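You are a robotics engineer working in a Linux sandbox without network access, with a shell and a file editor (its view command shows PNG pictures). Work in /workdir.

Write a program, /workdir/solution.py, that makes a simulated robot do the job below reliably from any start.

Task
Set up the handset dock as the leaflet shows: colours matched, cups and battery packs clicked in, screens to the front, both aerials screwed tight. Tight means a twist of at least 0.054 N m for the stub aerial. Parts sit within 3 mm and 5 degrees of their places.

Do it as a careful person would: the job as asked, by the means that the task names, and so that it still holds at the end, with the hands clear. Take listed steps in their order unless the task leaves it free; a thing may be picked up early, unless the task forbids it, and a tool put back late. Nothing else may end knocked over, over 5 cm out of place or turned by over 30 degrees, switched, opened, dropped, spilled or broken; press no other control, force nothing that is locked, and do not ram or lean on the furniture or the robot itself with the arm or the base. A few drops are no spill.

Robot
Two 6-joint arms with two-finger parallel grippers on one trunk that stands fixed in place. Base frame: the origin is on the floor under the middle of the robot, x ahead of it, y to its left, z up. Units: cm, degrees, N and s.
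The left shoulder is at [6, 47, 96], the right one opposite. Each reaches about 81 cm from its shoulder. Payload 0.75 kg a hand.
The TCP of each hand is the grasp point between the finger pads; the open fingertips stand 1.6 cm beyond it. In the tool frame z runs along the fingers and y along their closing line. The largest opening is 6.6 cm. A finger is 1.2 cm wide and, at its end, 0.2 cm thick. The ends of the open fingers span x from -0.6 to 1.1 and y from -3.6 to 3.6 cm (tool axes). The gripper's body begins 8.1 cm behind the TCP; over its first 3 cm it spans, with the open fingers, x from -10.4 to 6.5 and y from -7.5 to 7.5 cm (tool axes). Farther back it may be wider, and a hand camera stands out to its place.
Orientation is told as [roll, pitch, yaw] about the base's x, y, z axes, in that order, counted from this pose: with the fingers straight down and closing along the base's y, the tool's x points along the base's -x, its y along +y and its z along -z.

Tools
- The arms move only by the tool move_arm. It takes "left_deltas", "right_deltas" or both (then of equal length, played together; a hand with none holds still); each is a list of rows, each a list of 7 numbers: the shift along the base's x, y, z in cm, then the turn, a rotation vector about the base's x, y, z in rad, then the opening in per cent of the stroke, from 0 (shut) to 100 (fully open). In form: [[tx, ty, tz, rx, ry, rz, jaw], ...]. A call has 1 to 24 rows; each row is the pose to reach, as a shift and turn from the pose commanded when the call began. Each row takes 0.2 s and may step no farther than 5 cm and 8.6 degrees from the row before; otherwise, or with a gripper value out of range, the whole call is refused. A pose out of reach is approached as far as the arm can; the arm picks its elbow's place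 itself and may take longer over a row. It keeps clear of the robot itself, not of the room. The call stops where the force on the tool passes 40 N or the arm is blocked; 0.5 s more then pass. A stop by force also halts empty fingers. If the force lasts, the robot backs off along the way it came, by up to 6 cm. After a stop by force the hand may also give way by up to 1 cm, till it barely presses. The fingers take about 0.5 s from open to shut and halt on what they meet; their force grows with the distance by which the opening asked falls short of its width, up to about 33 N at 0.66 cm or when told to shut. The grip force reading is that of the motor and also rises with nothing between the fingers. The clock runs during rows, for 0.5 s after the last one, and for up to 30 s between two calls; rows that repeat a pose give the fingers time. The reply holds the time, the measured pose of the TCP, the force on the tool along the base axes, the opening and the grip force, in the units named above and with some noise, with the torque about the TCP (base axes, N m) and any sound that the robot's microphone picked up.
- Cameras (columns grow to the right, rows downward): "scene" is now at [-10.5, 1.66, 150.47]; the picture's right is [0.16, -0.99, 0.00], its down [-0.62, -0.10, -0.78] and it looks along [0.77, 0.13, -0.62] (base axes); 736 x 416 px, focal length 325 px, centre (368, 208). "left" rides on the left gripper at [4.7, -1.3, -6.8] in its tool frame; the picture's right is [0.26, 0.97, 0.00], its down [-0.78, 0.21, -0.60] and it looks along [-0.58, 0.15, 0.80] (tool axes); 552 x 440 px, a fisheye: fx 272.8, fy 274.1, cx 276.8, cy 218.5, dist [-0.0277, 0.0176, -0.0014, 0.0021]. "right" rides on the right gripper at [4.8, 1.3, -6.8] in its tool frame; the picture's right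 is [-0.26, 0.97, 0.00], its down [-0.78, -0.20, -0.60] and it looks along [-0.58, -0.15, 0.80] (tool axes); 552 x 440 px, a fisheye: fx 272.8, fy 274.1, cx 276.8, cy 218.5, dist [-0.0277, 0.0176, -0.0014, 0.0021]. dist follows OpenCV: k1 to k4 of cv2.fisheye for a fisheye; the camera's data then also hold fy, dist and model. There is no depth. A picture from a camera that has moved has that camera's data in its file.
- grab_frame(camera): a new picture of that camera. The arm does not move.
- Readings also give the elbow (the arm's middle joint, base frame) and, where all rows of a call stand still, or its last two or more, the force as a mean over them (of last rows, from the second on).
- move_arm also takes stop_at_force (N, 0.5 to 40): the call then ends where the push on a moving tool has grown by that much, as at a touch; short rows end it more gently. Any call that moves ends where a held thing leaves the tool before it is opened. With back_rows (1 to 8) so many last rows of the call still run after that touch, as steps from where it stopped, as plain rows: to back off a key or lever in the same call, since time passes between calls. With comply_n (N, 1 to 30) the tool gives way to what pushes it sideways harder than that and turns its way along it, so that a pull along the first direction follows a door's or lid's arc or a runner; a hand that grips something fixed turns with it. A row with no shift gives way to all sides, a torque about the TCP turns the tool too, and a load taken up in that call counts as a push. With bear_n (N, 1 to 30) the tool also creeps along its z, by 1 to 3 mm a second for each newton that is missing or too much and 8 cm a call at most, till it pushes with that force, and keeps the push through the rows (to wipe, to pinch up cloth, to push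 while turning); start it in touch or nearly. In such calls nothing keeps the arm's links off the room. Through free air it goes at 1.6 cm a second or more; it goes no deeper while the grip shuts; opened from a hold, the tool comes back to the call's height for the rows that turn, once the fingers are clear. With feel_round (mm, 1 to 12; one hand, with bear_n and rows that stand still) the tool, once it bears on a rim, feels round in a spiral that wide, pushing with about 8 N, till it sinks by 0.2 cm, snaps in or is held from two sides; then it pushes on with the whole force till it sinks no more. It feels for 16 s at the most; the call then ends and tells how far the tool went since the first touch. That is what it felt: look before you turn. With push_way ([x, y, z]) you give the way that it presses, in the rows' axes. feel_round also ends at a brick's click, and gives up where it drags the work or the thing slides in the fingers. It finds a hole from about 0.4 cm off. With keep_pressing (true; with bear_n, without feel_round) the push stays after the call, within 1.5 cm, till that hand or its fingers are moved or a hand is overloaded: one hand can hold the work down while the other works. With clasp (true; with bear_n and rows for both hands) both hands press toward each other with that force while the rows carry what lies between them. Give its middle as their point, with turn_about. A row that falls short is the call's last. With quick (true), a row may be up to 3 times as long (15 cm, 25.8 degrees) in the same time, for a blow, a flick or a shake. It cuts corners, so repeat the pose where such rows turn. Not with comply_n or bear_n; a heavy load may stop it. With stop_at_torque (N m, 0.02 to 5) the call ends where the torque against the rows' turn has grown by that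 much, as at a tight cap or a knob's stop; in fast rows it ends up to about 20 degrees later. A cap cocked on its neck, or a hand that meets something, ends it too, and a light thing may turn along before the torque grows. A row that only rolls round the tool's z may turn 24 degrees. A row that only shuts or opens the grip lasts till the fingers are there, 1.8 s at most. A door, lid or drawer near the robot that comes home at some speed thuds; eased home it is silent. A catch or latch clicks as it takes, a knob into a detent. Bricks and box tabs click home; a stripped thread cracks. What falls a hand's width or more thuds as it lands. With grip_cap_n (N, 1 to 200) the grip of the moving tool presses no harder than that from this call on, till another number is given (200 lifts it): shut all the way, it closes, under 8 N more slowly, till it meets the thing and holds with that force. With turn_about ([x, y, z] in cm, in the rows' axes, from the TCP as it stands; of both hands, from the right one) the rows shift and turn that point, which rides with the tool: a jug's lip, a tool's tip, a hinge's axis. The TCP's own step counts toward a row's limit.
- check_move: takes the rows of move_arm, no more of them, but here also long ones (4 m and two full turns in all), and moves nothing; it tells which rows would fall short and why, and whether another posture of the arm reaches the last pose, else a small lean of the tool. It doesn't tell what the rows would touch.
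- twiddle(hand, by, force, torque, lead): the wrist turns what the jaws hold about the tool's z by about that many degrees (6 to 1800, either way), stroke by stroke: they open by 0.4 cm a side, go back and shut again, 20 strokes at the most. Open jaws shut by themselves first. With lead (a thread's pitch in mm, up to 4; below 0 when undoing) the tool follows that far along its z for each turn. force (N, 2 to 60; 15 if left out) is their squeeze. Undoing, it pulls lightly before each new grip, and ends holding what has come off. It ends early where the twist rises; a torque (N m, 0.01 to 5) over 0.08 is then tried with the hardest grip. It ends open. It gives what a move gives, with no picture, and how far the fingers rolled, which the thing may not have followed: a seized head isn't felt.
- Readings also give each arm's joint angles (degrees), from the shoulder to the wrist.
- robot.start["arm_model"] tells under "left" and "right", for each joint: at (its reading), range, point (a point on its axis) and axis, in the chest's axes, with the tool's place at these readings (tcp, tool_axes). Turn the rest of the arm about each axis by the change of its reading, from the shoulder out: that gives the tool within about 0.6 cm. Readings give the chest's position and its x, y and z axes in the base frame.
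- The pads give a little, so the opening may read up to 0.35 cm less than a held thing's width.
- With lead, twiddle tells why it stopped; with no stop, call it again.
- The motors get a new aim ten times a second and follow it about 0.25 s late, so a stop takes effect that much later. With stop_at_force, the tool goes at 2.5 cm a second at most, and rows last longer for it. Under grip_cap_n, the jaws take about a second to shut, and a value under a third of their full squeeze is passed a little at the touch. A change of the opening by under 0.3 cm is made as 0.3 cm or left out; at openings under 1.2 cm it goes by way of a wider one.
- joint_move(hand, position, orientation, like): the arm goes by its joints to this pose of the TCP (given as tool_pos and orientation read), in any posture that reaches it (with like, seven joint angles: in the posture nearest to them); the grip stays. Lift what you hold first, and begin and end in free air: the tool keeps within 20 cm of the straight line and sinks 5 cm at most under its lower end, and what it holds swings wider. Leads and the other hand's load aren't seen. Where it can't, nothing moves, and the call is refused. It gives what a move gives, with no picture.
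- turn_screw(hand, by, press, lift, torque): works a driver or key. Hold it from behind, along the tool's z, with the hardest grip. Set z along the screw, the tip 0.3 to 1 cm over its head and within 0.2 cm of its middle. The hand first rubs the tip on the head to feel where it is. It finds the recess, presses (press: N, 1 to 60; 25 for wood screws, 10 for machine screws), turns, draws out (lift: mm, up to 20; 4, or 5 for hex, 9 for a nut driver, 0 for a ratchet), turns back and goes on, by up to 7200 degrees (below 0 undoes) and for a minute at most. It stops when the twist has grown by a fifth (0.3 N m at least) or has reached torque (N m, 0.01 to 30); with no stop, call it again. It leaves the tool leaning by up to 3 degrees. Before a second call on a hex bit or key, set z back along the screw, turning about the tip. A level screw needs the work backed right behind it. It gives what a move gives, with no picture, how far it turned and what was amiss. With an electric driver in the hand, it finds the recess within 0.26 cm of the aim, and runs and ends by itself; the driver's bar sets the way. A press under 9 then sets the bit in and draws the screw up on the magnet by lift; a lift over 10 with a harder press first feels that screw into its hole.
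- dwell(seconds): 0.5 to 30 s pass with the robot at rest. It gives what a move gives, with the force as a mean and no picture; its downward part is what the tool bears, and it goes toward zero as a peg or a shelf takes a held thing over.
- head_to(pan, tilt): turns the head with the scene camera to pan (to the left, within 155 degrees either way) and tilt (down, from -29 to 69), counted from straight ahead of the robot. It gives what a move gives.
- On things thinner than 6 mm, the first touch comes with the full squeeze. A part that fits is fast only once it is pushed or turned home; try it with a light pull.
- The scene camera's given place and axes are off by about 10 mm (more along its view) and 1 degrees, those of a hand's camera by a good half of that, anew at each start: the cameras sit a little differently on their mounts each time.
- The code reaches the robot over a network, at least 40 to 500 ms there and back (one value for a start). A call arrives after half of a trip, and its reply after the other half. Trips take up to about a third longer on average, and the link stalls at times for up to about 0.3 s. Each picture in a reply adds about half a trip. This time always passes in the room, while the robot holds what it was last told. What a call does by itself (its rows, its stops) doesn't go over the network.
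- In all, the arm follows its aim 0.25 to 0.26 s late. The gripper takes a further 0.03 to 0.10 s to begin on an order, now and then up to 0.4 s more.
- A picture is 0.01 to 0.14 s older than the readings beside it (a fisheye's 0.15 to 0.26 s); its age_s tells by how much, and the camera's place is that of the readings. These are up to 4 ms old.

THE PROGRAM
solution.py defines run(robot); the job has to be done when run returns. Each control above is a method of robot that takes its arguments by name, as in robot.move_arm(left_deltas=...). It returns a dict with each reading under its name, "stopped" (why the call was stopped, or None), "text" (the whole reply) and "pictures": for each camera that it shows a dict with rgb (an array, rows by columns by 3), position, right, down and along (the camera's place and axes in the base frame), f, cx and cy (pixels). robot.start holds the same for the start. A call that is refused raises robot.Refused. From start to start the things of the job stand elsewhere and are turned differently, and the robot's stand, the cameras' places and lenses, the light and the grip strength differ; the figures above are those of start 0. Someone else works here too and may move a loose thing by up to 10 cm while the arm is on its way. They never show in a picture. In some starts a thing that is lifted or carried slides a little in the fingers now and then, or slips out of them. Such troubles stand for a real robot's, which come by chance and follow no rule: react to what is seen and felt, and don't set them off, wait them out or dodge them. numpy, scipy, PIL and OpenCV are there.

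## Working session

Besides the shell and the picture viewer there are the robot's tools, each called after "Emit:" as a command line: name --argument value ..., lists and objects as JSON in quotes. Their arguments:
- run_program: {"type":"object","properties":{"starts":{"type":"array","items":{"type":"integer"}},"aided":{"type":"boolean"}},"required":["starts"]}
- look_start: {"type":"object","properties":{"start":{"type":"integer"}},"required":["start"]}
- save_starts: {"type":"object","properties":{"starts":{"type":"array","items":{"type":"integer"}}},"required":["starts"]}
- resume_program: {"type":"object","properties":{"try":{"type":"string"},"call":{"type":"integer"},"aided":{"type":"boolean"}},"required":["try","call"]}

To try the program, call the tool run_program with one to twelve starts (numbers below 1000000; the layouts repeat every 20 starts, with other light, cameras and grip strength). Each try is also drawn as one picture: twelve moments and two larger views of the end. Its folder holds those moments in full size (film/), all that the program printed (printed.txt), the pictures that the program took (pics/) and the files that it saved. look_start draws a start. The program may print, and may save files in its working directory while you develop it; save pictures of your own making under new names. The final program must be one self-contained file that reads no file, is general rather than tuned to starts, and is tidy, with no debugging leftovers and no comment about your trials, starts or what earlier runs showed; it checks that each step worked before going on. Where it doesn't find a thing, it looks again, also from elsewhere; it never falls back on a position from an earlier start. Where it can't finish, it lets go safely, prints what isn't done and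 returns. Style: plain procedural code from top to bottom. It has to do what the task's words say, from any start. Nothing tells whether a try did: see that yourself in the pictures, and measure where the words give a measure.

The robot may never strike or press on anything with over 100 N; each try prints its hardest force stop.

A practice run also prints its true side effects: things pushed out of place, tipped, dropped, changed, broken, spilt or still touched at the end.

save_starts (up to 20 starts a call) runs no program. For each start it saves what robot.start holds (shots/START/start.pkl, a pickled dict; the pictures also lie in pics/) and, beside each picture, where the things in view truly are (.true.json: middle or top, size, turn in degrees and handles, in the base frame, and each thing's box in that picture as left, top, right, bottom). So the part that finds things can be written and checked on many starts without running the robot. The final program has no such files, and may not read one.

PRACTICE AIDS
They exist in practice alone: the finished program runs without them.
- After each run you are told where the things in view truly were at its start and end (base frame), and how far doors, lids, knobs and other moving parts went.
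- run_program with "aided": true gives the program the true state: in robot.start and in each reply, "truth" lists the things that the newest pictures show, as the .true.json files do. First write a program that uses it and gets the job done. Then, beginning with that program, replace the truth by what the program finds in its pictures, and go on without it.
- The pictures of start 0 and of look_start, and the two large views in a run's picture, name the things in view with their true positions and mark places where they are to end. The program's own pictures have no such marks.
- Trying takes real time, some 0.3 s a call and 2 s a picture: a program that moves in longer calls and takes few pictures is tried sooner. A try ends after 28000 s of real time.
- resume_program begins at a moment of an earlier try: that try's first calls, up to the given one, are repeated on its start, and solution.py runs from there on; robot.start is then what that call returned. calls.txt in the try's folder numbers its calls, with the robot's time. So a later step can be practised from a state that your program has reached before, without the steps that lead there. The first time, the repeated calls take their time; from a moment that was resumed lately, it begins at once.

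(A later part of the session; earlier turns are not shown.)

```bash
cd /workdir && cat src/e_a_plan.py src/e_b_handle.py src/e_bb_seat.py
```

```text
# ---------------------------------------------------------------- planning grasps

# For each kind: closing axis, width, the point between the pads, how far the fingertips reach past it, and a cost.
GRIPS = dict(
    handset=[(Y, 5.2, (0, 0, z), 0.7, 0.06 * abs(z - 6.5)) for z in (3, 5, 7, 9, 11)],
    cup=[(X, 3.8, (0, y, 1.8), 0.7, 0.3 * abs(y)) for y in (-1.5, 0, 1.5)] + [(X, 3.8, (0, 0, 2.1), 0.1, 0.7)]
    + [(Z, 4.2, (0, y, 2.1), 0.5, 0.7) for y in (-2.85, 2.85)] + [(Y, 6.2, (0, 0, 2.1), 0.6, 1.5)],
    pack=[(Y, 4.2, (1.55, 0, z), 0.65, 0.3 * abs(z)) for z in (-1.5, 0, 1.5)]
    + [(Y, 4.2, (1.15, 0, z), 0.15, 1.0) for z in (-1.5, 1.5)],
    stylus=[(Y, 0.98, (0, 0, 9.0), 0.7, 0.1), (Y, 0.74, (0, 0, 6.8), 0.7, 0), (Y, 0.74, (0, 0, 6), 0.1, 0.7)],
    aerial=[(Y, 1.08, (0, 0, z), 0.7, 0.04 * abs(z - 6)) for z in (7.6, 6)] + [(Y, 1.08, (0, 0, 5.5), 0.2, 0.7)])


def grasps_of(thing):
    """Tool poses in the thing's axes, with the widths, the openings to come with, and the costs."""
    poses, widths, costs = [], [], []
    for closing, width, point, past, cost in GRIPS[thing["kind"]]:
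        for side in (closing, -closing):
            along = np.roll(closing, 1)
            axes = turn(closing, np.arange(0, 360, 15)) @ frame(np.c_[np.cross(side, along), side, along])
            poses += list(shift(*point) @ axes @ shift(-PAD[0], 0, past - FINGER[0, 0]))
            widths, costs = widths + [width] * len(axes), costs + [cost] * len(axes)
    poses, widths = np.array(poses), np.array(widths)
    jaws = np.minimum(widths + 2.4, WIDEST)
    own = hand_room(where(thing) @ poses, jaws, [other for other in placed() if other is thing or rides_on(other, thing["name"])])
    keep = own > 0.25
    return dict(pose=poses[keep], width=widths[keep], jaw=jaws[keep], cost=(costs + (1 - own) ** 2)[keep])


def spins_of(thing):
    """The turns that leave the thing looking the same."""
    return turn(Z, np.arange(0, 360, 15 if thing["is_rod"] else 360))


def hover_height(thing, poses, tools):
    """How far above these tool poses the fingertips, and the thing in them, are clear of what they work on."""
    top = apply(poses, corners(thing))[..., 2].max(-1)
    return np.maximum(top - apply(tools, FINGER[0, 0] * Z)[..., 2] + 1.5, 4.5)


def rate(hand, thing, tools, jaws, heights):
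    """What it costs the hand to work on the thing at these tool poses and come from so far above them."""
    cost = np.full(len(tools), np.inf)
    index = np.flatnonzero(tools[:, 2, 2] < 0.2)
    cost[index] = strain(joints_for(hand, tools[index])) + 0.15 * (1 + tools[index, 2, 2])
    index = np.flatnonzero(np.isfinite(cost))
    cost[index] += 0.3 * strain(joints_for(hand, lifted(tools[index], heights[index])), 26)
    index = np.flatnonzero(np.isfinite(cost))
    others = [other for other in placed() if other is not thing and not rides_on(other, thing["name"])]
    for some in np.array_split(index, 1 + len(index) // 3000):
        space = hand_room(tools[some], jaws[some], others)
        cost[some] += np.where(space > 0.2, 2 * (1 - space) ** 2, np.inf)
    return cost


def rate_grasps(hand, thing, poses, grasps):
    """For each pose of the thing and each grasp, the least cost, and the pose spun so as to have it."""
    spun = poses[:, None, None] @ spins_of(thing)[:, None]
    tools = spun @ grasps["pose"]
    shape = tools.shape[:3]
    cost = rate(hand, thing, tools.reshape(-1, 4, 4), np.broadcast_to(grasps["jaw"], shape).ravel(),
                hover_height(thing, spun, tools).ravel()).reshape(shape)
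    return cost.min(1), spun[np.arange(len(poses))[:, None], cost.argmin(1), 0]


def free_stations(thing):
    """Poses in which the thing could be set down on the board for a new grasp, and their costs."""
    spheres = fill(thing["middle"] - thing["half"], thing["middle"] + thing["half"], min(thing["half"].min(), 1.3))
    blocks = blocks_of(other for other in placed()
                       if other["kind"] != "ground" and other is not thing and not rides_on(other, thing["name"]))
    poses, costs = [], []
    for up, cost in RESTS[thing["kind"]]:
        if cost is not None:
            yaws = [0] if thing["is_rod"] and up is Z else np.arange(0, 360, 30)
            some = resting(thing, up, grid([-12.5, 0], np.arange(-36, 37, 6.0), yaws))
            keep = (ground_height(apply(some, corners(thing)) * 1.02) == 0).all(1)
            keep &= room(apply(some, spheres[:, :3]), spheres[:, 3], np.full(len(spheres), 2.2), blocks) >= 1
            poses += list(some[keep])
            costs += [cost] * keep.sum()
    return np.array(poses).reshape(-1, 4, 4), np.array(costs)


def plan(thing, goal):
    """The first move on the cheapest way to bring the thing to the goal, setting it down for new grasps if need be.

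    Returns the hand, the grasp, the poses to take it from and to, and whether that is the goal; None if there is no way.
    """
    grasps = grasps_of(thing)
    poses, rest_costs = np.array([where(thing), goal]), np.zeros(2)
    for with_stations in (False, True):
        if with_stations:
            poses, rest_costs = (np.concatenate(pair) for pair in zip((poses, rest_costs), free_stations(thing)))
        costs, spun = (np.stack(column, 1) for column in zip(*[rate_grasps(hand, thing, poses, grasps) for hand in HANDS]))
        costs = costs + grasps["cost"] / 2
        for pose in thing["failed"]:
            costs[:2] += 0.6 * (norm((grasps["pose"] - pose).reshape(-1, 16)) < 0.5)
        costs[1] = 1.5 * costs[1] + 0.8 * grasps["cost"] + 0.4 * (1 + (goal @ grasps["pose"])[:, 2, 2])
        to_go = np.full(len(poses), np.inf)
        to_go[1] = 0
        for _ in range(3 * with_stations):
            onward = (costs + to_go[:, None, None]).min(0)
            to_go[2:] = (costs[2:] + onward).min((1, 2)) + 1.5 + rest_costs[2:]
        total = costs[0] + costs + (to_go + 0.01 * norm(poses[:, :3, 3] - poses[0, :3, 3]))[:, None, None]
        if total.min() < 2:
            break
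    if not np.isfinite(total.min()):
        return None
    stop, side, k = np.unravel_index(total.argmin(), total.shape)
    grasp = {key: value[k] for key, value in grasps.items()}
    dev_note("plan", thing["name"], HANDS[side], "total", total.min(), "pick", costs[0, side, k], "place", costs[stop, side, k], "to", apply(poses[stop], thing["middle"]), poses[stop][2, :3], "grasp", apply(grasp["pose"], PAD), "dir", (spun[0, side, k] @ grasp["pose"])[:3, 2], (spun[stop, side, k] @ grasp["pose"])[:3, 2], np.degrees(joints_for(HANDS[side], spun[stop, side, k] @ grasp["pose"])).round())  # DEV
    return HANDS[side], grasp, spun[0, side, k], spun[stop, side, k], stop == 1


# ---------------------------------------------------------------- handling parts

def forget(thing):
    if is_placed(thing):
        thing["last_seen"] = where(thing)
    thing.update(on=None, at=None)
    dev_note("FORGET", thing["name"])  # DEV


def find(thing):
    """Looks for a thing from several sides, first where it was last seen and then all over the table."""
    forget(thing)
    near = np.zeros(2) if thing["last_seen"] is None else apply(thing["last_seen"], thing["middle"])[:2]
    pictures, margin = [], 0
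    for _ in range(4):
        if margin < 0.25:
            pictures += look_at(np.r_[near, 2], HANDS, (22, 32), pictures)
            margin = search(thing, pictures, near - 14, near + 14) if len(pictures) > 1 else 0
            near = centre(thing)[:2] if margin else near
    for _ in range(2):
        if not margin:
            for x, y in grid([-12, 8], [-36, -18, 0, 18, 36]):
                pictures += look_at(np.array([x, y, 2.0]), HANDS, (26, 36), pictures[-1:])
            margin = search(thing, pictures) or search(thing, pictures, (-23, -55), (30, 55))
    dev_note("FOUND", thing["name"], margin, margin and centre(thing), margin and where(thing)[2, :3])  # DEV
    for rider in riders(thing) if margin else ():
        before = rider["at"]
        fit(sorted(pictures, key=lambda picture: norm(picture["pose"][:3, 3] - centre(thing)))[:4], [(rider, leeway(0.2, 2))], 4)
        rider["at"] = before
        if centre(rider)[2] < ground_height(centre(rider)) or (rider["shown"] > 40 and not is_confirmed(rider)):
            forget(rider)
    return margin > 0


def holds(hand, thing):
    return thing["on"] == hand and opening(hand) > min(0.8 * thing["half"].min(), 0.3)


def inspect(hand, thing, beside=()):
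    """Sees how the thing lies in the fingers, and where these others lie. Tells whether all are about as expected."""
    if not holds(hand, thing):
        return False
    picture = look(hand)
    if track(hand, picture, thing, leeway([0.25, 0.08, 0.25], [1.5, 4, 1.5], tool(hand)[:3, :3]), 3.5) is False:
        return False
    for other in beside:
        is_fixture = other["kind"] == "fixture"
        if track(hand, picture, other, DOCK_LEEWAY if is_fixture else SLIDING) is False and not is_fixture:
            forget(other)
            return False
    return True


def pick(hand, thing, grasp):
    """Takes the thing with this grasp and lifts it. Tells whether the hand then holds it."""
    planned = where(thing) @ grasp["pose"]
    height = hover_height(thing, where(thing), planned)
    park(other_hand(hand))
    if not travel(hand, joints_for(hand, lifted(planned, height)), grasp["jaw"]):
        return False
    for is_down in (False, True):
        if track(hand, look(hand), thing, rest_leeway(thing, where(thing)), 1 if is_down else 3) is False:
            forget(thing)
            break
        target = min(where(thing) @ spins_of(thing) @ grasp["pose"], key=lambda pose: norm(between(planned, pose)[3:]))
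        error = between(planned, target, PAD)
        if norm(error[:3]) > (0.6 if is_down else 1.0) or norm(error[3:]) > 0.2:
            break
        planned = target
        if not is_down and not descend(hand, lifted(target, 0.1), 0.2):
            thing["failed"].append(grasp["pose"])
            break
        if is_down:
            settle(hand, target, 0.13, 5, upright=0.7)
            grip(hand, 0, grip_cap_n=200)
            if abs(opening(hand) + 0.1 - grasp["width"]) > 0.35:
                thing["failed"].append(grasp["pose"])
                grip(hand, grasp["jaw"])
                break
            error, across = between(target, tool(hand), PAD), tool(hand)[:3, 1]
            error = np.r_[across * (error[:3] @ across), error[3:] - across * (error[3:] @ across)]
            attach(thing, hand, moved(target @ inv(grasp["pose"]), error, apply(target, PAD)))
            rise(hand, height)
            return True
    dev_note("NOPICK", thing["name"], opening(hand))  # DEV
    rise(hand, planned[2, 3] + height - tool(hand)[2, 3])
    return False


def carry(hand, thing, pose):
    """Brings the held thing over this pose. Tells whether it got there with it."""
    target = pose @ inv(thing["at"])
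    height = hover_height(thing, pose, target)
    for share in (1, 1, 0.85, 0.7):
        joints = joints_for(hand, lifted(target, share * height))
        if holds(hand, thing) and np.isfinite(strain(joints, 20)) and travel(hand, joints):
            return holds(hand, thing)
    return False


def let_go(hand, thing, jaw, onto=None):
    """Eases the hand, opens it and draws it up."""
    nudge(hand, tool(hand), push=np.zeros(3))
    height = hover_height(thing, where(thing), tool(hand))
    attach(thing, onto)
    grip(hand, jaw)
    rise(hand, height)


def put_down(hand, thing, pose, jaw):
    """Sets the held thing, which hangs over this pose, down in it."""
    target = pose @ inv(thing["at"])
    descend(hand, lifted(target, 0.3), 0.25)
    settle(hand, lifted(target, 0.4), 0.2, 3, apply(inv(target), apply(pose, thing["middle"]) * [1, 1, 0]))
    for depth in (0, 0.15, 0.4, 0.7):
        before = tool(hand)[2, 3] - target[2, 3]
        nudge(hand, lifted(target, -depth), push=np.zeros(3))
        dev_part("down", hand, thing, pose)  # DEV
        after = tool(hand)[2, 3] - target[2, 3]
        if after < -0.1 or (depth > 0 and before - 0.03 < after < 0.3):
            break
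    was_held = holds(hand, thing)
    let_go(hand, thing, jaw)
    set_pose(thing, shift(*(centre(thing) - apply(pose, thing["middle"])) * [1, 1, 0]) @ pose)
    if not was_held:
        forget(thing)


def set_aside(hand, thing, jaw):
    """Frees the hand: sets the thing down on the board if it is still held, and else notes that it is lost."""
    dev_note("ASIDE", thing["name"], opening(hand))  # DEV
    if holds(hand, thing):
        poses, costs = free_stations(thing)
        grasp = dict(pose=inv(thing["at"])[None], jaw=np.array([jaw]))
        rated, spun = rate_grasps(hand, thing, poses, grasp)
        costs = costs + rated[:, 0] + 0.2 * norm((spun[:, 0] - where(thing))[:, :3, :3].reshape(-1, 9))
        if np.isfinite(costs).any() and carry(hand, thing, spun[costs.argmin(), 0]):
            inspect(hand, thing)
            put_down(hand, thing, spun[costs.argmin(), 0], jaw)
            return
    forget(thing)
    grip(hand, WIDEST)


def fetch(thing, goal_of, beside):
    """Brings a loose thing over its goal. Returns the hand that holds it there and the grasp, or None."""
    for _ in range(12):
        if not all(is_placed(other) or find(other) for other in [thing, *beside]):
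            return None
        goal = goal_of()
        move = None if goal is None else plan(thing, goal)
        if move is None:
            return None
        hand, grasp, start, stop, is_goal = move
        set_pose(thing, start)
        if not pick(hand, thing, grasp):
            continue
        if not carry(hand, thing, stop) or not inspect(hand, thing, beside if is_goal else ()):
            set_aside(hand, thing, grasp["jaw"])
        elif is_goal:
            return hand, grasp, stop
        else:
            put_down(hand, thing, stop, grasp["jaw"])
    return None


# ---------------------------------------------------------------- seating parts

def socket_error(thing, goal, socket, point=(0, 0, 0)):
    """How far the thing is from its goal, in the socket's axes: the shift at a point of the socket, and the turn."""
    return between(np.eye(4), inv(socket) @ where(thing) @ inv(goal) @ socket, point)


def slip_in(hand, thing, seat, half, depth, corner, beside, firmly):
    """Brings a box-shaped plug into its socket: one corner dips in, slides into the socket's corner, and the rest follows.

    seat() gives the thing's goal and the socket: the middle of its floor, with z up. Tells whether the plug went in.
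    """
    outward = np.r_[corner, 0]
    tip = outward * np.r_[half, 0]

    def aim(lean, inset, height):
        goal, socket = seat()
        step = np.r_[height * Z - inset * outward, np.cross(Z, outward / np.r_[half, 1]) * 0.15 * lean]
        return socket @ moved(np.eye(4), step, tip) @ inv(socket) @ goal @ inv(thing["at"])

    def push(lean, inset, height, down, aside):
        socket = seat()[1]
        nudge(hand, aim(lean, inset, height), socket[:3, :3] @ (aside * outward - down * Z), apply(socket, tip), rest=1)
        dev_seat(f"push {lean} {inset} {height:.2f} {down} {aside}", hand, thing, seat, tip)  # DEV

    descend(hand, aim(1, 0.35, depth + 0.7), 0.2)
    if not inspect(hand, thing, beside):
        return False
    point = apply(inv(aim(1, 0.35, depth)) @ seat()[1], tip + depth * Z)
    settle(hand, aim(1, 0.35, depth + 0.3), 0.15, 6, point)
    dev_seat("hover", hand, thing, seat, tip)  # DEV
    for height, down in ((depth - 0.05, 0), (depth - 0.3, 0), (depth - 0.35, 2.5)):
        push(1, 0.35, height, down, 0)
    for aside in firmly * np.array([0.3, 0.6, 1]):
        push(1, 0, depth - 0.45, 3, aside)
    for lean in (0.5, 0):
        push(lean, 0, depth - 0.5, 3.5, 0.75 * firmly)
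    push(0, 0, depth - 0.68, 4, 0)
    return socket_error(thing, *seat())[2] < depth - 0.2


def press_home(hand, thing, seat, most=31):
    """Presses the held thing straight down, harder and harder, till it clicks."""
    clicks = LINK["clicks"]
    for force in np.arange(7, most + 1, 4):
        goal, socket = seat()
        went = nudge(hand, goal @ inv(thing["at"]), -force * Z, socket[:3, 3], rest=2)
        dev_seat(f"press {force}", hand, thing, seat)  # DEV
        if LINK["clicks"] > clicks or not went:
            break
    return LINK["clicks"] > clicks


def lower_into(hand, thing, seat, depth, beside, aside=np.zeros(3)):
    """Lowers the held thing straight into a socket that is so deep. Tells whether it went down to the floor."""
    def aim(height):
        goal, socket = seat()
        return socket @ shift(*(height * Z + aside)) @ inv(socket) @ goal @ inv(thing["at"])

    descend(hand, aim(depth + 0.6), 0.2)
    if not inspect(hand, thing, beside):
        return False
    foot = apply(inv(aim(0)), seat()[1][:3, 3])
    settle(hand, aim(depth + 0.3), 0.1, 8, foot)
    dev_seat("hover", hand, thing, seat)  # DEV
    for height in np.r_[depth - 0.1, depth - 0.45, np.linspace(depth - 0.9, 0, 1 + int(depth / 0.9))]:
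        for force in (0, 2, 4):
            nudge(hand, aim(height), -force * Z, apply(tool(hand), foot))
            dev_seat(f"lower {height:.2f} {force}", hand, thing, seat)  # DEV
            if socket_error(thing, *seat())[2] < height + 0.35:
                break
        else:
            return False
    nudge(hand, aim(0), -4 * Z, apply(tool(hand), foot), rest=1)
    dev_seat("floor", hand, thing, seat)  # DEV
    return True
```

```bash
cd /workdir && cat src/e_c_job.py src/x_2.py src/dev.py; cat dev/mk.sh dev/l.sh dev/ed.py
```

```text
# ---------------------------------------------------------------- the job

def wake(robot):
    LINK.update(robot=robot, reading=robot.start, clicks=0)
    add_kit()
    dev_wrap(robot)  # DEV
    for hand in HANDS:
        ARM[hand] = dict(base=SHOULDER[hand], offset=np.zeros(6), mount=MOUNT[hand], aim=sensed(hand), astray=True,
                         bias=np.radians([0, 0.2, -0.7, 0, 0, 0]), jaw=WIDEST)
        ARM[hand]["given_mount"] = inv(tool(hand)) @ given_pose(robot.start["pictures"][hand])


def survey():
    """Finds the dock, calibrates the arms on it and looks for all parts. Tells whether work can begin."""
    for hand in HANDS:
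        set_aim(hand, PARKED)
    dock = find_dock()
    if dock is None:
        return False
    for hand in HANDS:
        ARM[hand]["base"] = ARM[hand]["stand"] = inv(dock) @ SHOULDER[hand]
    pictures = []
    for hand, side in zip(HANDS, (1, -1)):
        if not calibrate(hand):
            return False
        for x, y in ((-10, 16), (2, 24), (2, 35), (-9, 32)):
            pictures += look_at(np.array([x, side * y, 2.0]), [hand], (27, 34), pictures[-1:], steep=3)
        park(hand)
    for kind in ("handset", "cup", "stylus", "pack", "aerial"):
        for thing in of_kind(kind):
            thing["doubtful"] = search(thing, pictures) < 0.1
            dev_note(thing["name"], thing["doubtful"], is_placed(thing) and centre(thing))  # DEV
    LINK["working"] = True  # DEV
    return True


def cup_seat(colour):
    return where(THINGS["dock"]) @ shift(0, BAYS[colour], DOCK_TOP - POCKET_DEPTH)


def handset_seat(colour):
    return cup_seat(colour) @ shift(0, 0, CUP_FLOOR)


def pack_seat(handset, proud=0.0):
    return where(handset) @ shift(BAY_FLOOR + proud, 0, 7.21)


def stylus_seat(colour):
    return where(THINGS["dock"]) @ shift(-3.6, BAYS[colour] - 5, DOCK_TOP - 2.0)


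def aerial_seat(side):
    return where(THINGS["dock"]) @ shift(*STUDS[side], DOCK_TOP + NUT_HEIGHT)


CORNERS = np.array([(1, 1), (-1, -1), (1, -1), (-1, 1)])


def toward_shoulder(hand, socket):
    return np.sign(apply(inv(socket), ARM[hand]["base"][:3, 3])[:2])


def fit_cup(colour):
    cup, dock = THINGS[colour + " cup"], THINGS["dock"]

    def seat():
        return cup_seat(colour), cup_seat(colour)
    held = fetch(cup, lambda: cup_seat(colour), [dock])
    if held is None:
        return False
    hand, grasp, _ = held
    for attempt in range(4):
        corner = toward_shoulder(hand, seat()[1]) * CORNERS[attempt]
        dev_note("ATTEMPT", cup["name"], hand, attempt, corner)
        if slip_in(hand, cup, seat, np.array([1.9, 3.1]), POCKET_DEPTH, corner, [dock], 2.6):
            clicked = press_home(hand, cup, seat)
            dev_note("CLICK" if clicked else "NOCLICK")
            if clicked:
                break
        rise(hand, 3)
    let_go(hand, cup, grasp["jaw"], "dock")
    set_pose(cup, cup_seat(colour))
    cup["done"] = True
    look(hand)


def lay_pack(handset, pack):
    def seat():
        return pack_seat(handset), pack_seat(handset) @ turn(Y, 90)
    held = fetch(pack, lambda: pack_seat(handset, 0.4), [handset])
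    if held is None:
        return False
    hand, grasp, _ = held
    for attempt in range(4):
        corner = toward_shoulder(hand, seat()[1]) * CORNERS[attempt]
        dev_note("ATTEMPT", pack["name"], hand, attempt, corner)
        if slip_in(hand, pack, seat, np.array([3.02, 1.8]), 1.3 - BAY_FLOOR, corner, [handset], 1.0):
            break
        rise(hand, 3)
    inspect(hand, pack, [handset])
    dev_seat("END", hand, pack, seat)
    let_go(hand, pack, grasp["jaw"], handset["name"])
    picture = look(hand)
    set_pose(pack, pack_seat(handset, 0.45))
    track(hand, picture, handset, SLIDING)
    track(hand, picture, pack, leeway(0.2, 3))
    dev_seat("LEFT", hand, pack, seat)
    set_pose(pack, pack_seat(handset, 0.45))


def stand_handset(colour):
    handset, dock = THINGS[colour + " handset"], THINGS["dock"]

    def seat():
        return handset_seat(colour), handset_seat(colour)
    held = fetch(handset, lambda: handset_seat(colour), [dock])
    if held is None:
        return False
    hand, grasp, _ = held
    for attempt in range(4):
        dev_note("ATTEMPT", handset["name"], hand, attempt)
        if lower_into(hand, handset, seat, 3.4, [dock]):
            break
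        rise(hand, 3)
    inspect(hand, handset, [dock])
    dev_seat("END", hand, handset, seat)
    let_go(hand, handset, grasp["jaw"], "dock")
    track(hand, look(hand), handset, leeway([0.3, 0.2, 0.2], [1.5, 3, 2]))
    dev_seat("LEFT", hand, handset, seat)
    set_pose(handset, handset_seat(colour))


def pinches():
    """Tool poses, in a handset's axes, that take it together with its pack, and their costs."""
    roll, pitch, flip, y, z = grid(np.arange(-60, 61, 5), np.arange(-20, 21, 2.5), [-90, 90], [-0.8, 0, 0.8], [0, 0.8, 1.6]).T
    poses = frame(place=np.c_[np.full(len(y), 0.55), y, 7.21 + z]) @ turn(X, roll) @ turn(Y, pitch) @ turn(Z, flip)
    return poses @ frame(STRAIGHT_DOWN) @ shift(*-PAD), (pitch / 10) ** 2 + 0.4 * (y ** 2 + z ** 2)


def best_pinch(handset):
    poses, costs = pinches()
    tools = where(handset) @ poses
    own = hand_room(tools, np.full(len(tools), WIDEST), [handset] + riders(handset))
    heights = hover_height(handset, where(handset), tools)
    costs = np.array([rate(hand, handset, tools, np.full(len(tools), WIDEST), heights) for hand in HANDS]) + costs + np.where(own > 0.25, (1 - own) ** 2, np.inf)
    side, k = np.unravel_index(costs.argmin(), costs.shape)
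    dev_note("pinch", handset["name"], HANDS[side], costs.min(), poses[k][:3, 2], apply(poses[k], PAD), np.degrees(joints_for(HANDS[side], tools[k])).round())
    return (HANDS[side], poses[k], heights[k]) if np.isfinite(costs.min()) else None


def click_pack(colour):
    handset = THINGS[colour + " handset"]
    best = best_pinch(handset)
    if best is None:
        return False
    hand, pose, height = best
    park(other_hand(hand))
    travel(hand, joints_for(hand, lifted(where(handset) @ pose, height)), WIDEST)
    picture = look(hand)
    track(hand, picture, THINGS["dock"], DOCK_LEEWAY)
    track(hand, picture, handset, leeway([0.3, 0.15, 0.05], [1, 3, 2]))
    dev_part("handset", hand, handset, handset_seat(colour))
    target = where(handset) @ pose
    dev_note("down", descend(hand, target, 0.25), settle(hand, target, 0.2, 4))
    look(hand)
    clicks = LINK["clicks"]
    grip(hand, 4.6)
    for cap in (10, 200):
        grip(hand, 0, grip_cap_n=cap)
        dev_note("PINCH", cap, opening(hand), LINK["reading"][hand + "_finger_force"], LINK["clicks"] - clicks, between(target, tool(hand), PAD))
    look(hand)
    grip(hand, WIDEST)
    rise(hand, height)
    look(hand)
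    set_pose(handset, handset_seat(colour))
    if LINK["clicks"] > clicks:
        set_pose(riders(handset)[0], pack_seat(handset))


def run(robot):
    wake(robot)
    if survey():
        for colour in ("green", "blue", "yellow"):
            fit_cup(colour)
        for colour, pack in zip(("green", "blue", "yellow"), of_kind("pack")):
            lay_pack(THINGS[colour + " handset"], pack)
            stand_handset(colour)
        for colour in ("green", "blue", "yellow"):
            click_pack(colour)
        for hand in HANDS:
            park(hand)
        look("left")


import pickle as _pk, time as _tm, os as _os
np.set_printoptions(suppress=True, linewidth=220, precision=2)
DEV = dict(n=0, calls=0, fits=0)


def dev_note(*a):
    a = [round(float(x), 2) if isinstance(x, (float, np.floating)) else x for x in a]
    open('log.txt', 'a').write(f"[{DEV['calls']} {LINK['reading']['t']:.0f}s cpu{_tm.process_time():.0f}] " + ' '.join(map(str, a)) + '\n')


def dev_state():
    return dict(ARM={h: dict(a) for h, a in ARM.items()}, things={n: {k: t[k] for k in t if k not in ('low', 'high', 'outline', 'paint', 'tint', 'is_rod', 'planes', 'owner', 'middle', 'half')} for n, t in THINGS.items()},
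                link={k: v for k, v in LINK.items() if k not in ('robot', 'reading', 'pattern')}, reading={k: v for k, v in LINK['reading'].items() if k not in ('pictures', 'text', 'truth', 'arm_model')}, calls=DEV['calls'])


def dev_picture(camera, picture):
    DEV['calls'] += 1
    picture['id'] = (DEV['calls'], camera)
    _pk.dump((DEV['calls'], dev_state()), open('states.pkl', 'ab'))


def dev_fit(pictures, movable, poses, steps):
    DEV['fits'] += 1
    _pk.dump(dict(n=DEV['fits'], pics=[(p.get('id'), p['pose']) for p in pictures], names=[t['name'] for t, _ in movable], prior=[w for _, w in movable], poses=poses, steps=steps, state=dev_state()), open('fits.pkl', 'ab'))
    dev_note('    fit', DEV['fits'], [p.get('id', (0,))[0] for p in pictures], *[f"| {t['name']} {t['support']:.2f} {t['shown']:.0f} {s[:3]} {np.degrees(s[3:]).round(1)}" for (t, _), s in zip(movable, steps)],
             'cam', steps[len(movable), :3], np.degrees(steps[len(movable), 3:]).round(1))
    if len(pictures) == 1 and pictures[0].get('id', (0,))[0] == DEV['calls'] and LINK.get('working'):
        for t, _ in movable:
            dev_truth(t)


_STD = ('tool_pos', 'orientation', 'contact_force', 'mean force', 'moment', 'finger_gap', 'finger_force', 'joint angles', 'elbow', 'joints allow')


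def dev_call(name, arguments, reply):
    DEV['calls'] += 1
    odd = [l for l in reply['text'].split('\n') if l and not any(s in l for s in _STD) and not l.startswith(('t:', 'chest', 'head pan', 'truth', 'stops so far'))]
    if odd or reply['stopped']:
        dev_note('  !!', name, reply['stopped'], odd)
    h = arguments.get('hand') or ('left' if 'left_deltas' in arguments else 'right')
    if 'aim' in ARM.get(h, {}):
        _pk.dump(dict(n=DEV['calls'], h=h, name=name, q=sensed(h), tool=tool(h), bias=ARM[h]['bias'], before=ARM[h]['aim'], rows=arguments.get(h + '_deltas'),
                      F=reply.get(h + '_mean force', reply[h + '_contact_force']), M=reply[h + '_moment'], gap=opening(h), t=reply['t']), open('calls.pkl', 'ab'))


def dev_part(tag, hand, thing, goal, point=(0, 0, 0)):
    e = between(np.eye(4), inv(goal) @ where(thing), point)
    r = LINK['reading']
    dev_note('      ', tag, e[:3], np.degrees(e[3:]).round(1), 'F', np.round(r.get(hand + '_mean force', r[hand + '_contact_force'])), 'M', r[hand + '_moment'], 'gap', opening(hand))


def dev_restore(path, calls):
    f = open(path, 'rb')
    while True:
        n, s = _pk.load(f)
        if n == calls:
            break
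    ARM.update(s['ARM']); LINK.update(s['link']); DEV['calls'] = 0
    for n, t in s['things'].items():
        THINGS[n].update(t)


def dev_seat(tag, hand, thing, seat, point=(0, 0, 0)):
    e = socket_error(thing, *seat(), point)
    r = LINK['reading']
    dev_note('      ', tag, e[:3], np.degrees(e[3:]).round(1), 'F', np.round(r.get(hand + '_mean force', r[hand + '_contact_force'])), 'gap', opening(hand))


def dev_wrap(robot):
    plain = robot.grab_frame

    def grab_frame(camera):
        r = plain(camera=camera)
        DEV['truth'] = r.get('truth')
        return r
    robot.grab_frame = grab_frame
    for t in robot.start.get('truth') or []:
        if t['name'] == 'charging dock' and 'origin' not in LINK:
            LINK['origin'] = np.array([t['centre'][0], t['centre'][1], 75.6])


def dev_truth(thing, tag=''):
    name = {'pack': 'battery pack', 'aerial': 'stub aerial', 'fixture': 'charging dock'}.get(thing['kind'], thing['name'])
    found = [t for t in DEV.get('truth') or [] if t['name'] == name]
    if found and 'origin' in LINK and is_placed(thing):
        t = min(found, key=lambda t: norm(t['centre'] - LINK['origin'] - centre(thing)))
        dev_note('      TRUTH', tag, thing['name'], t['centre'] - LINK['origin'], 'mine-true', centre(thing) - t['centre'] + LINK['origin'], 'yaw', t['yaw'] + 90, 'tilt', t.get('tilt'))
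# usage: mk.sh [job file] ; "final" strips the DEV lines
cd /workdir/src
if [ "$1" = final ]; then cat a_base.py b_shapes.py c_vision.py d_motion.py e_*.py | grep -v '# DEV$' > ../solution.py
else cat a_base.py dev.py b_shapes.py c_vision.py d_motion.py e_*.py $1 > ../solution.py; fi
cd ..; python3 -c "import solution" && wc -l solution.py
# usage: l.sh RUN_startS [from-pattern] [max lines] [exclude-pattern] ; shows the log after the survey
awk -v p="${2:-plan}" '$0~p{on=1} on' /workdir/runs/$1*/log.txt | grep -Ev "guess|${4:-zzz}" | sed -e 's/ cpu[0-9]*//; s/  */ /g; s/\[ /[/g; s/ \]/]/g; s/ cam \[.*//; s/-0\. /0. /g; s/\. / /g; s/\.\]/]/g' | cut -c1-210 | head -${3:-150}
def sub(f,a,b):
    f='/workdir/src/'+f;s=open(f).read();assert s.count(a)==1,(f,a,s.count(a));open(f,'w').write(s.replace(a,b))
def redef(f,name,text):
    "replace a whole top-level function"
    import re
    f='/workdir/src/'+f;s=open(f).read();m=re.search(r'^def '+name+r'\(.*?(?=\n\n\n|\n\Z)',s,re.S|re.M);assert m,name
    open(f,'w').write(s[:m.start()]+text.strip('\n')+s[m.end():])
```

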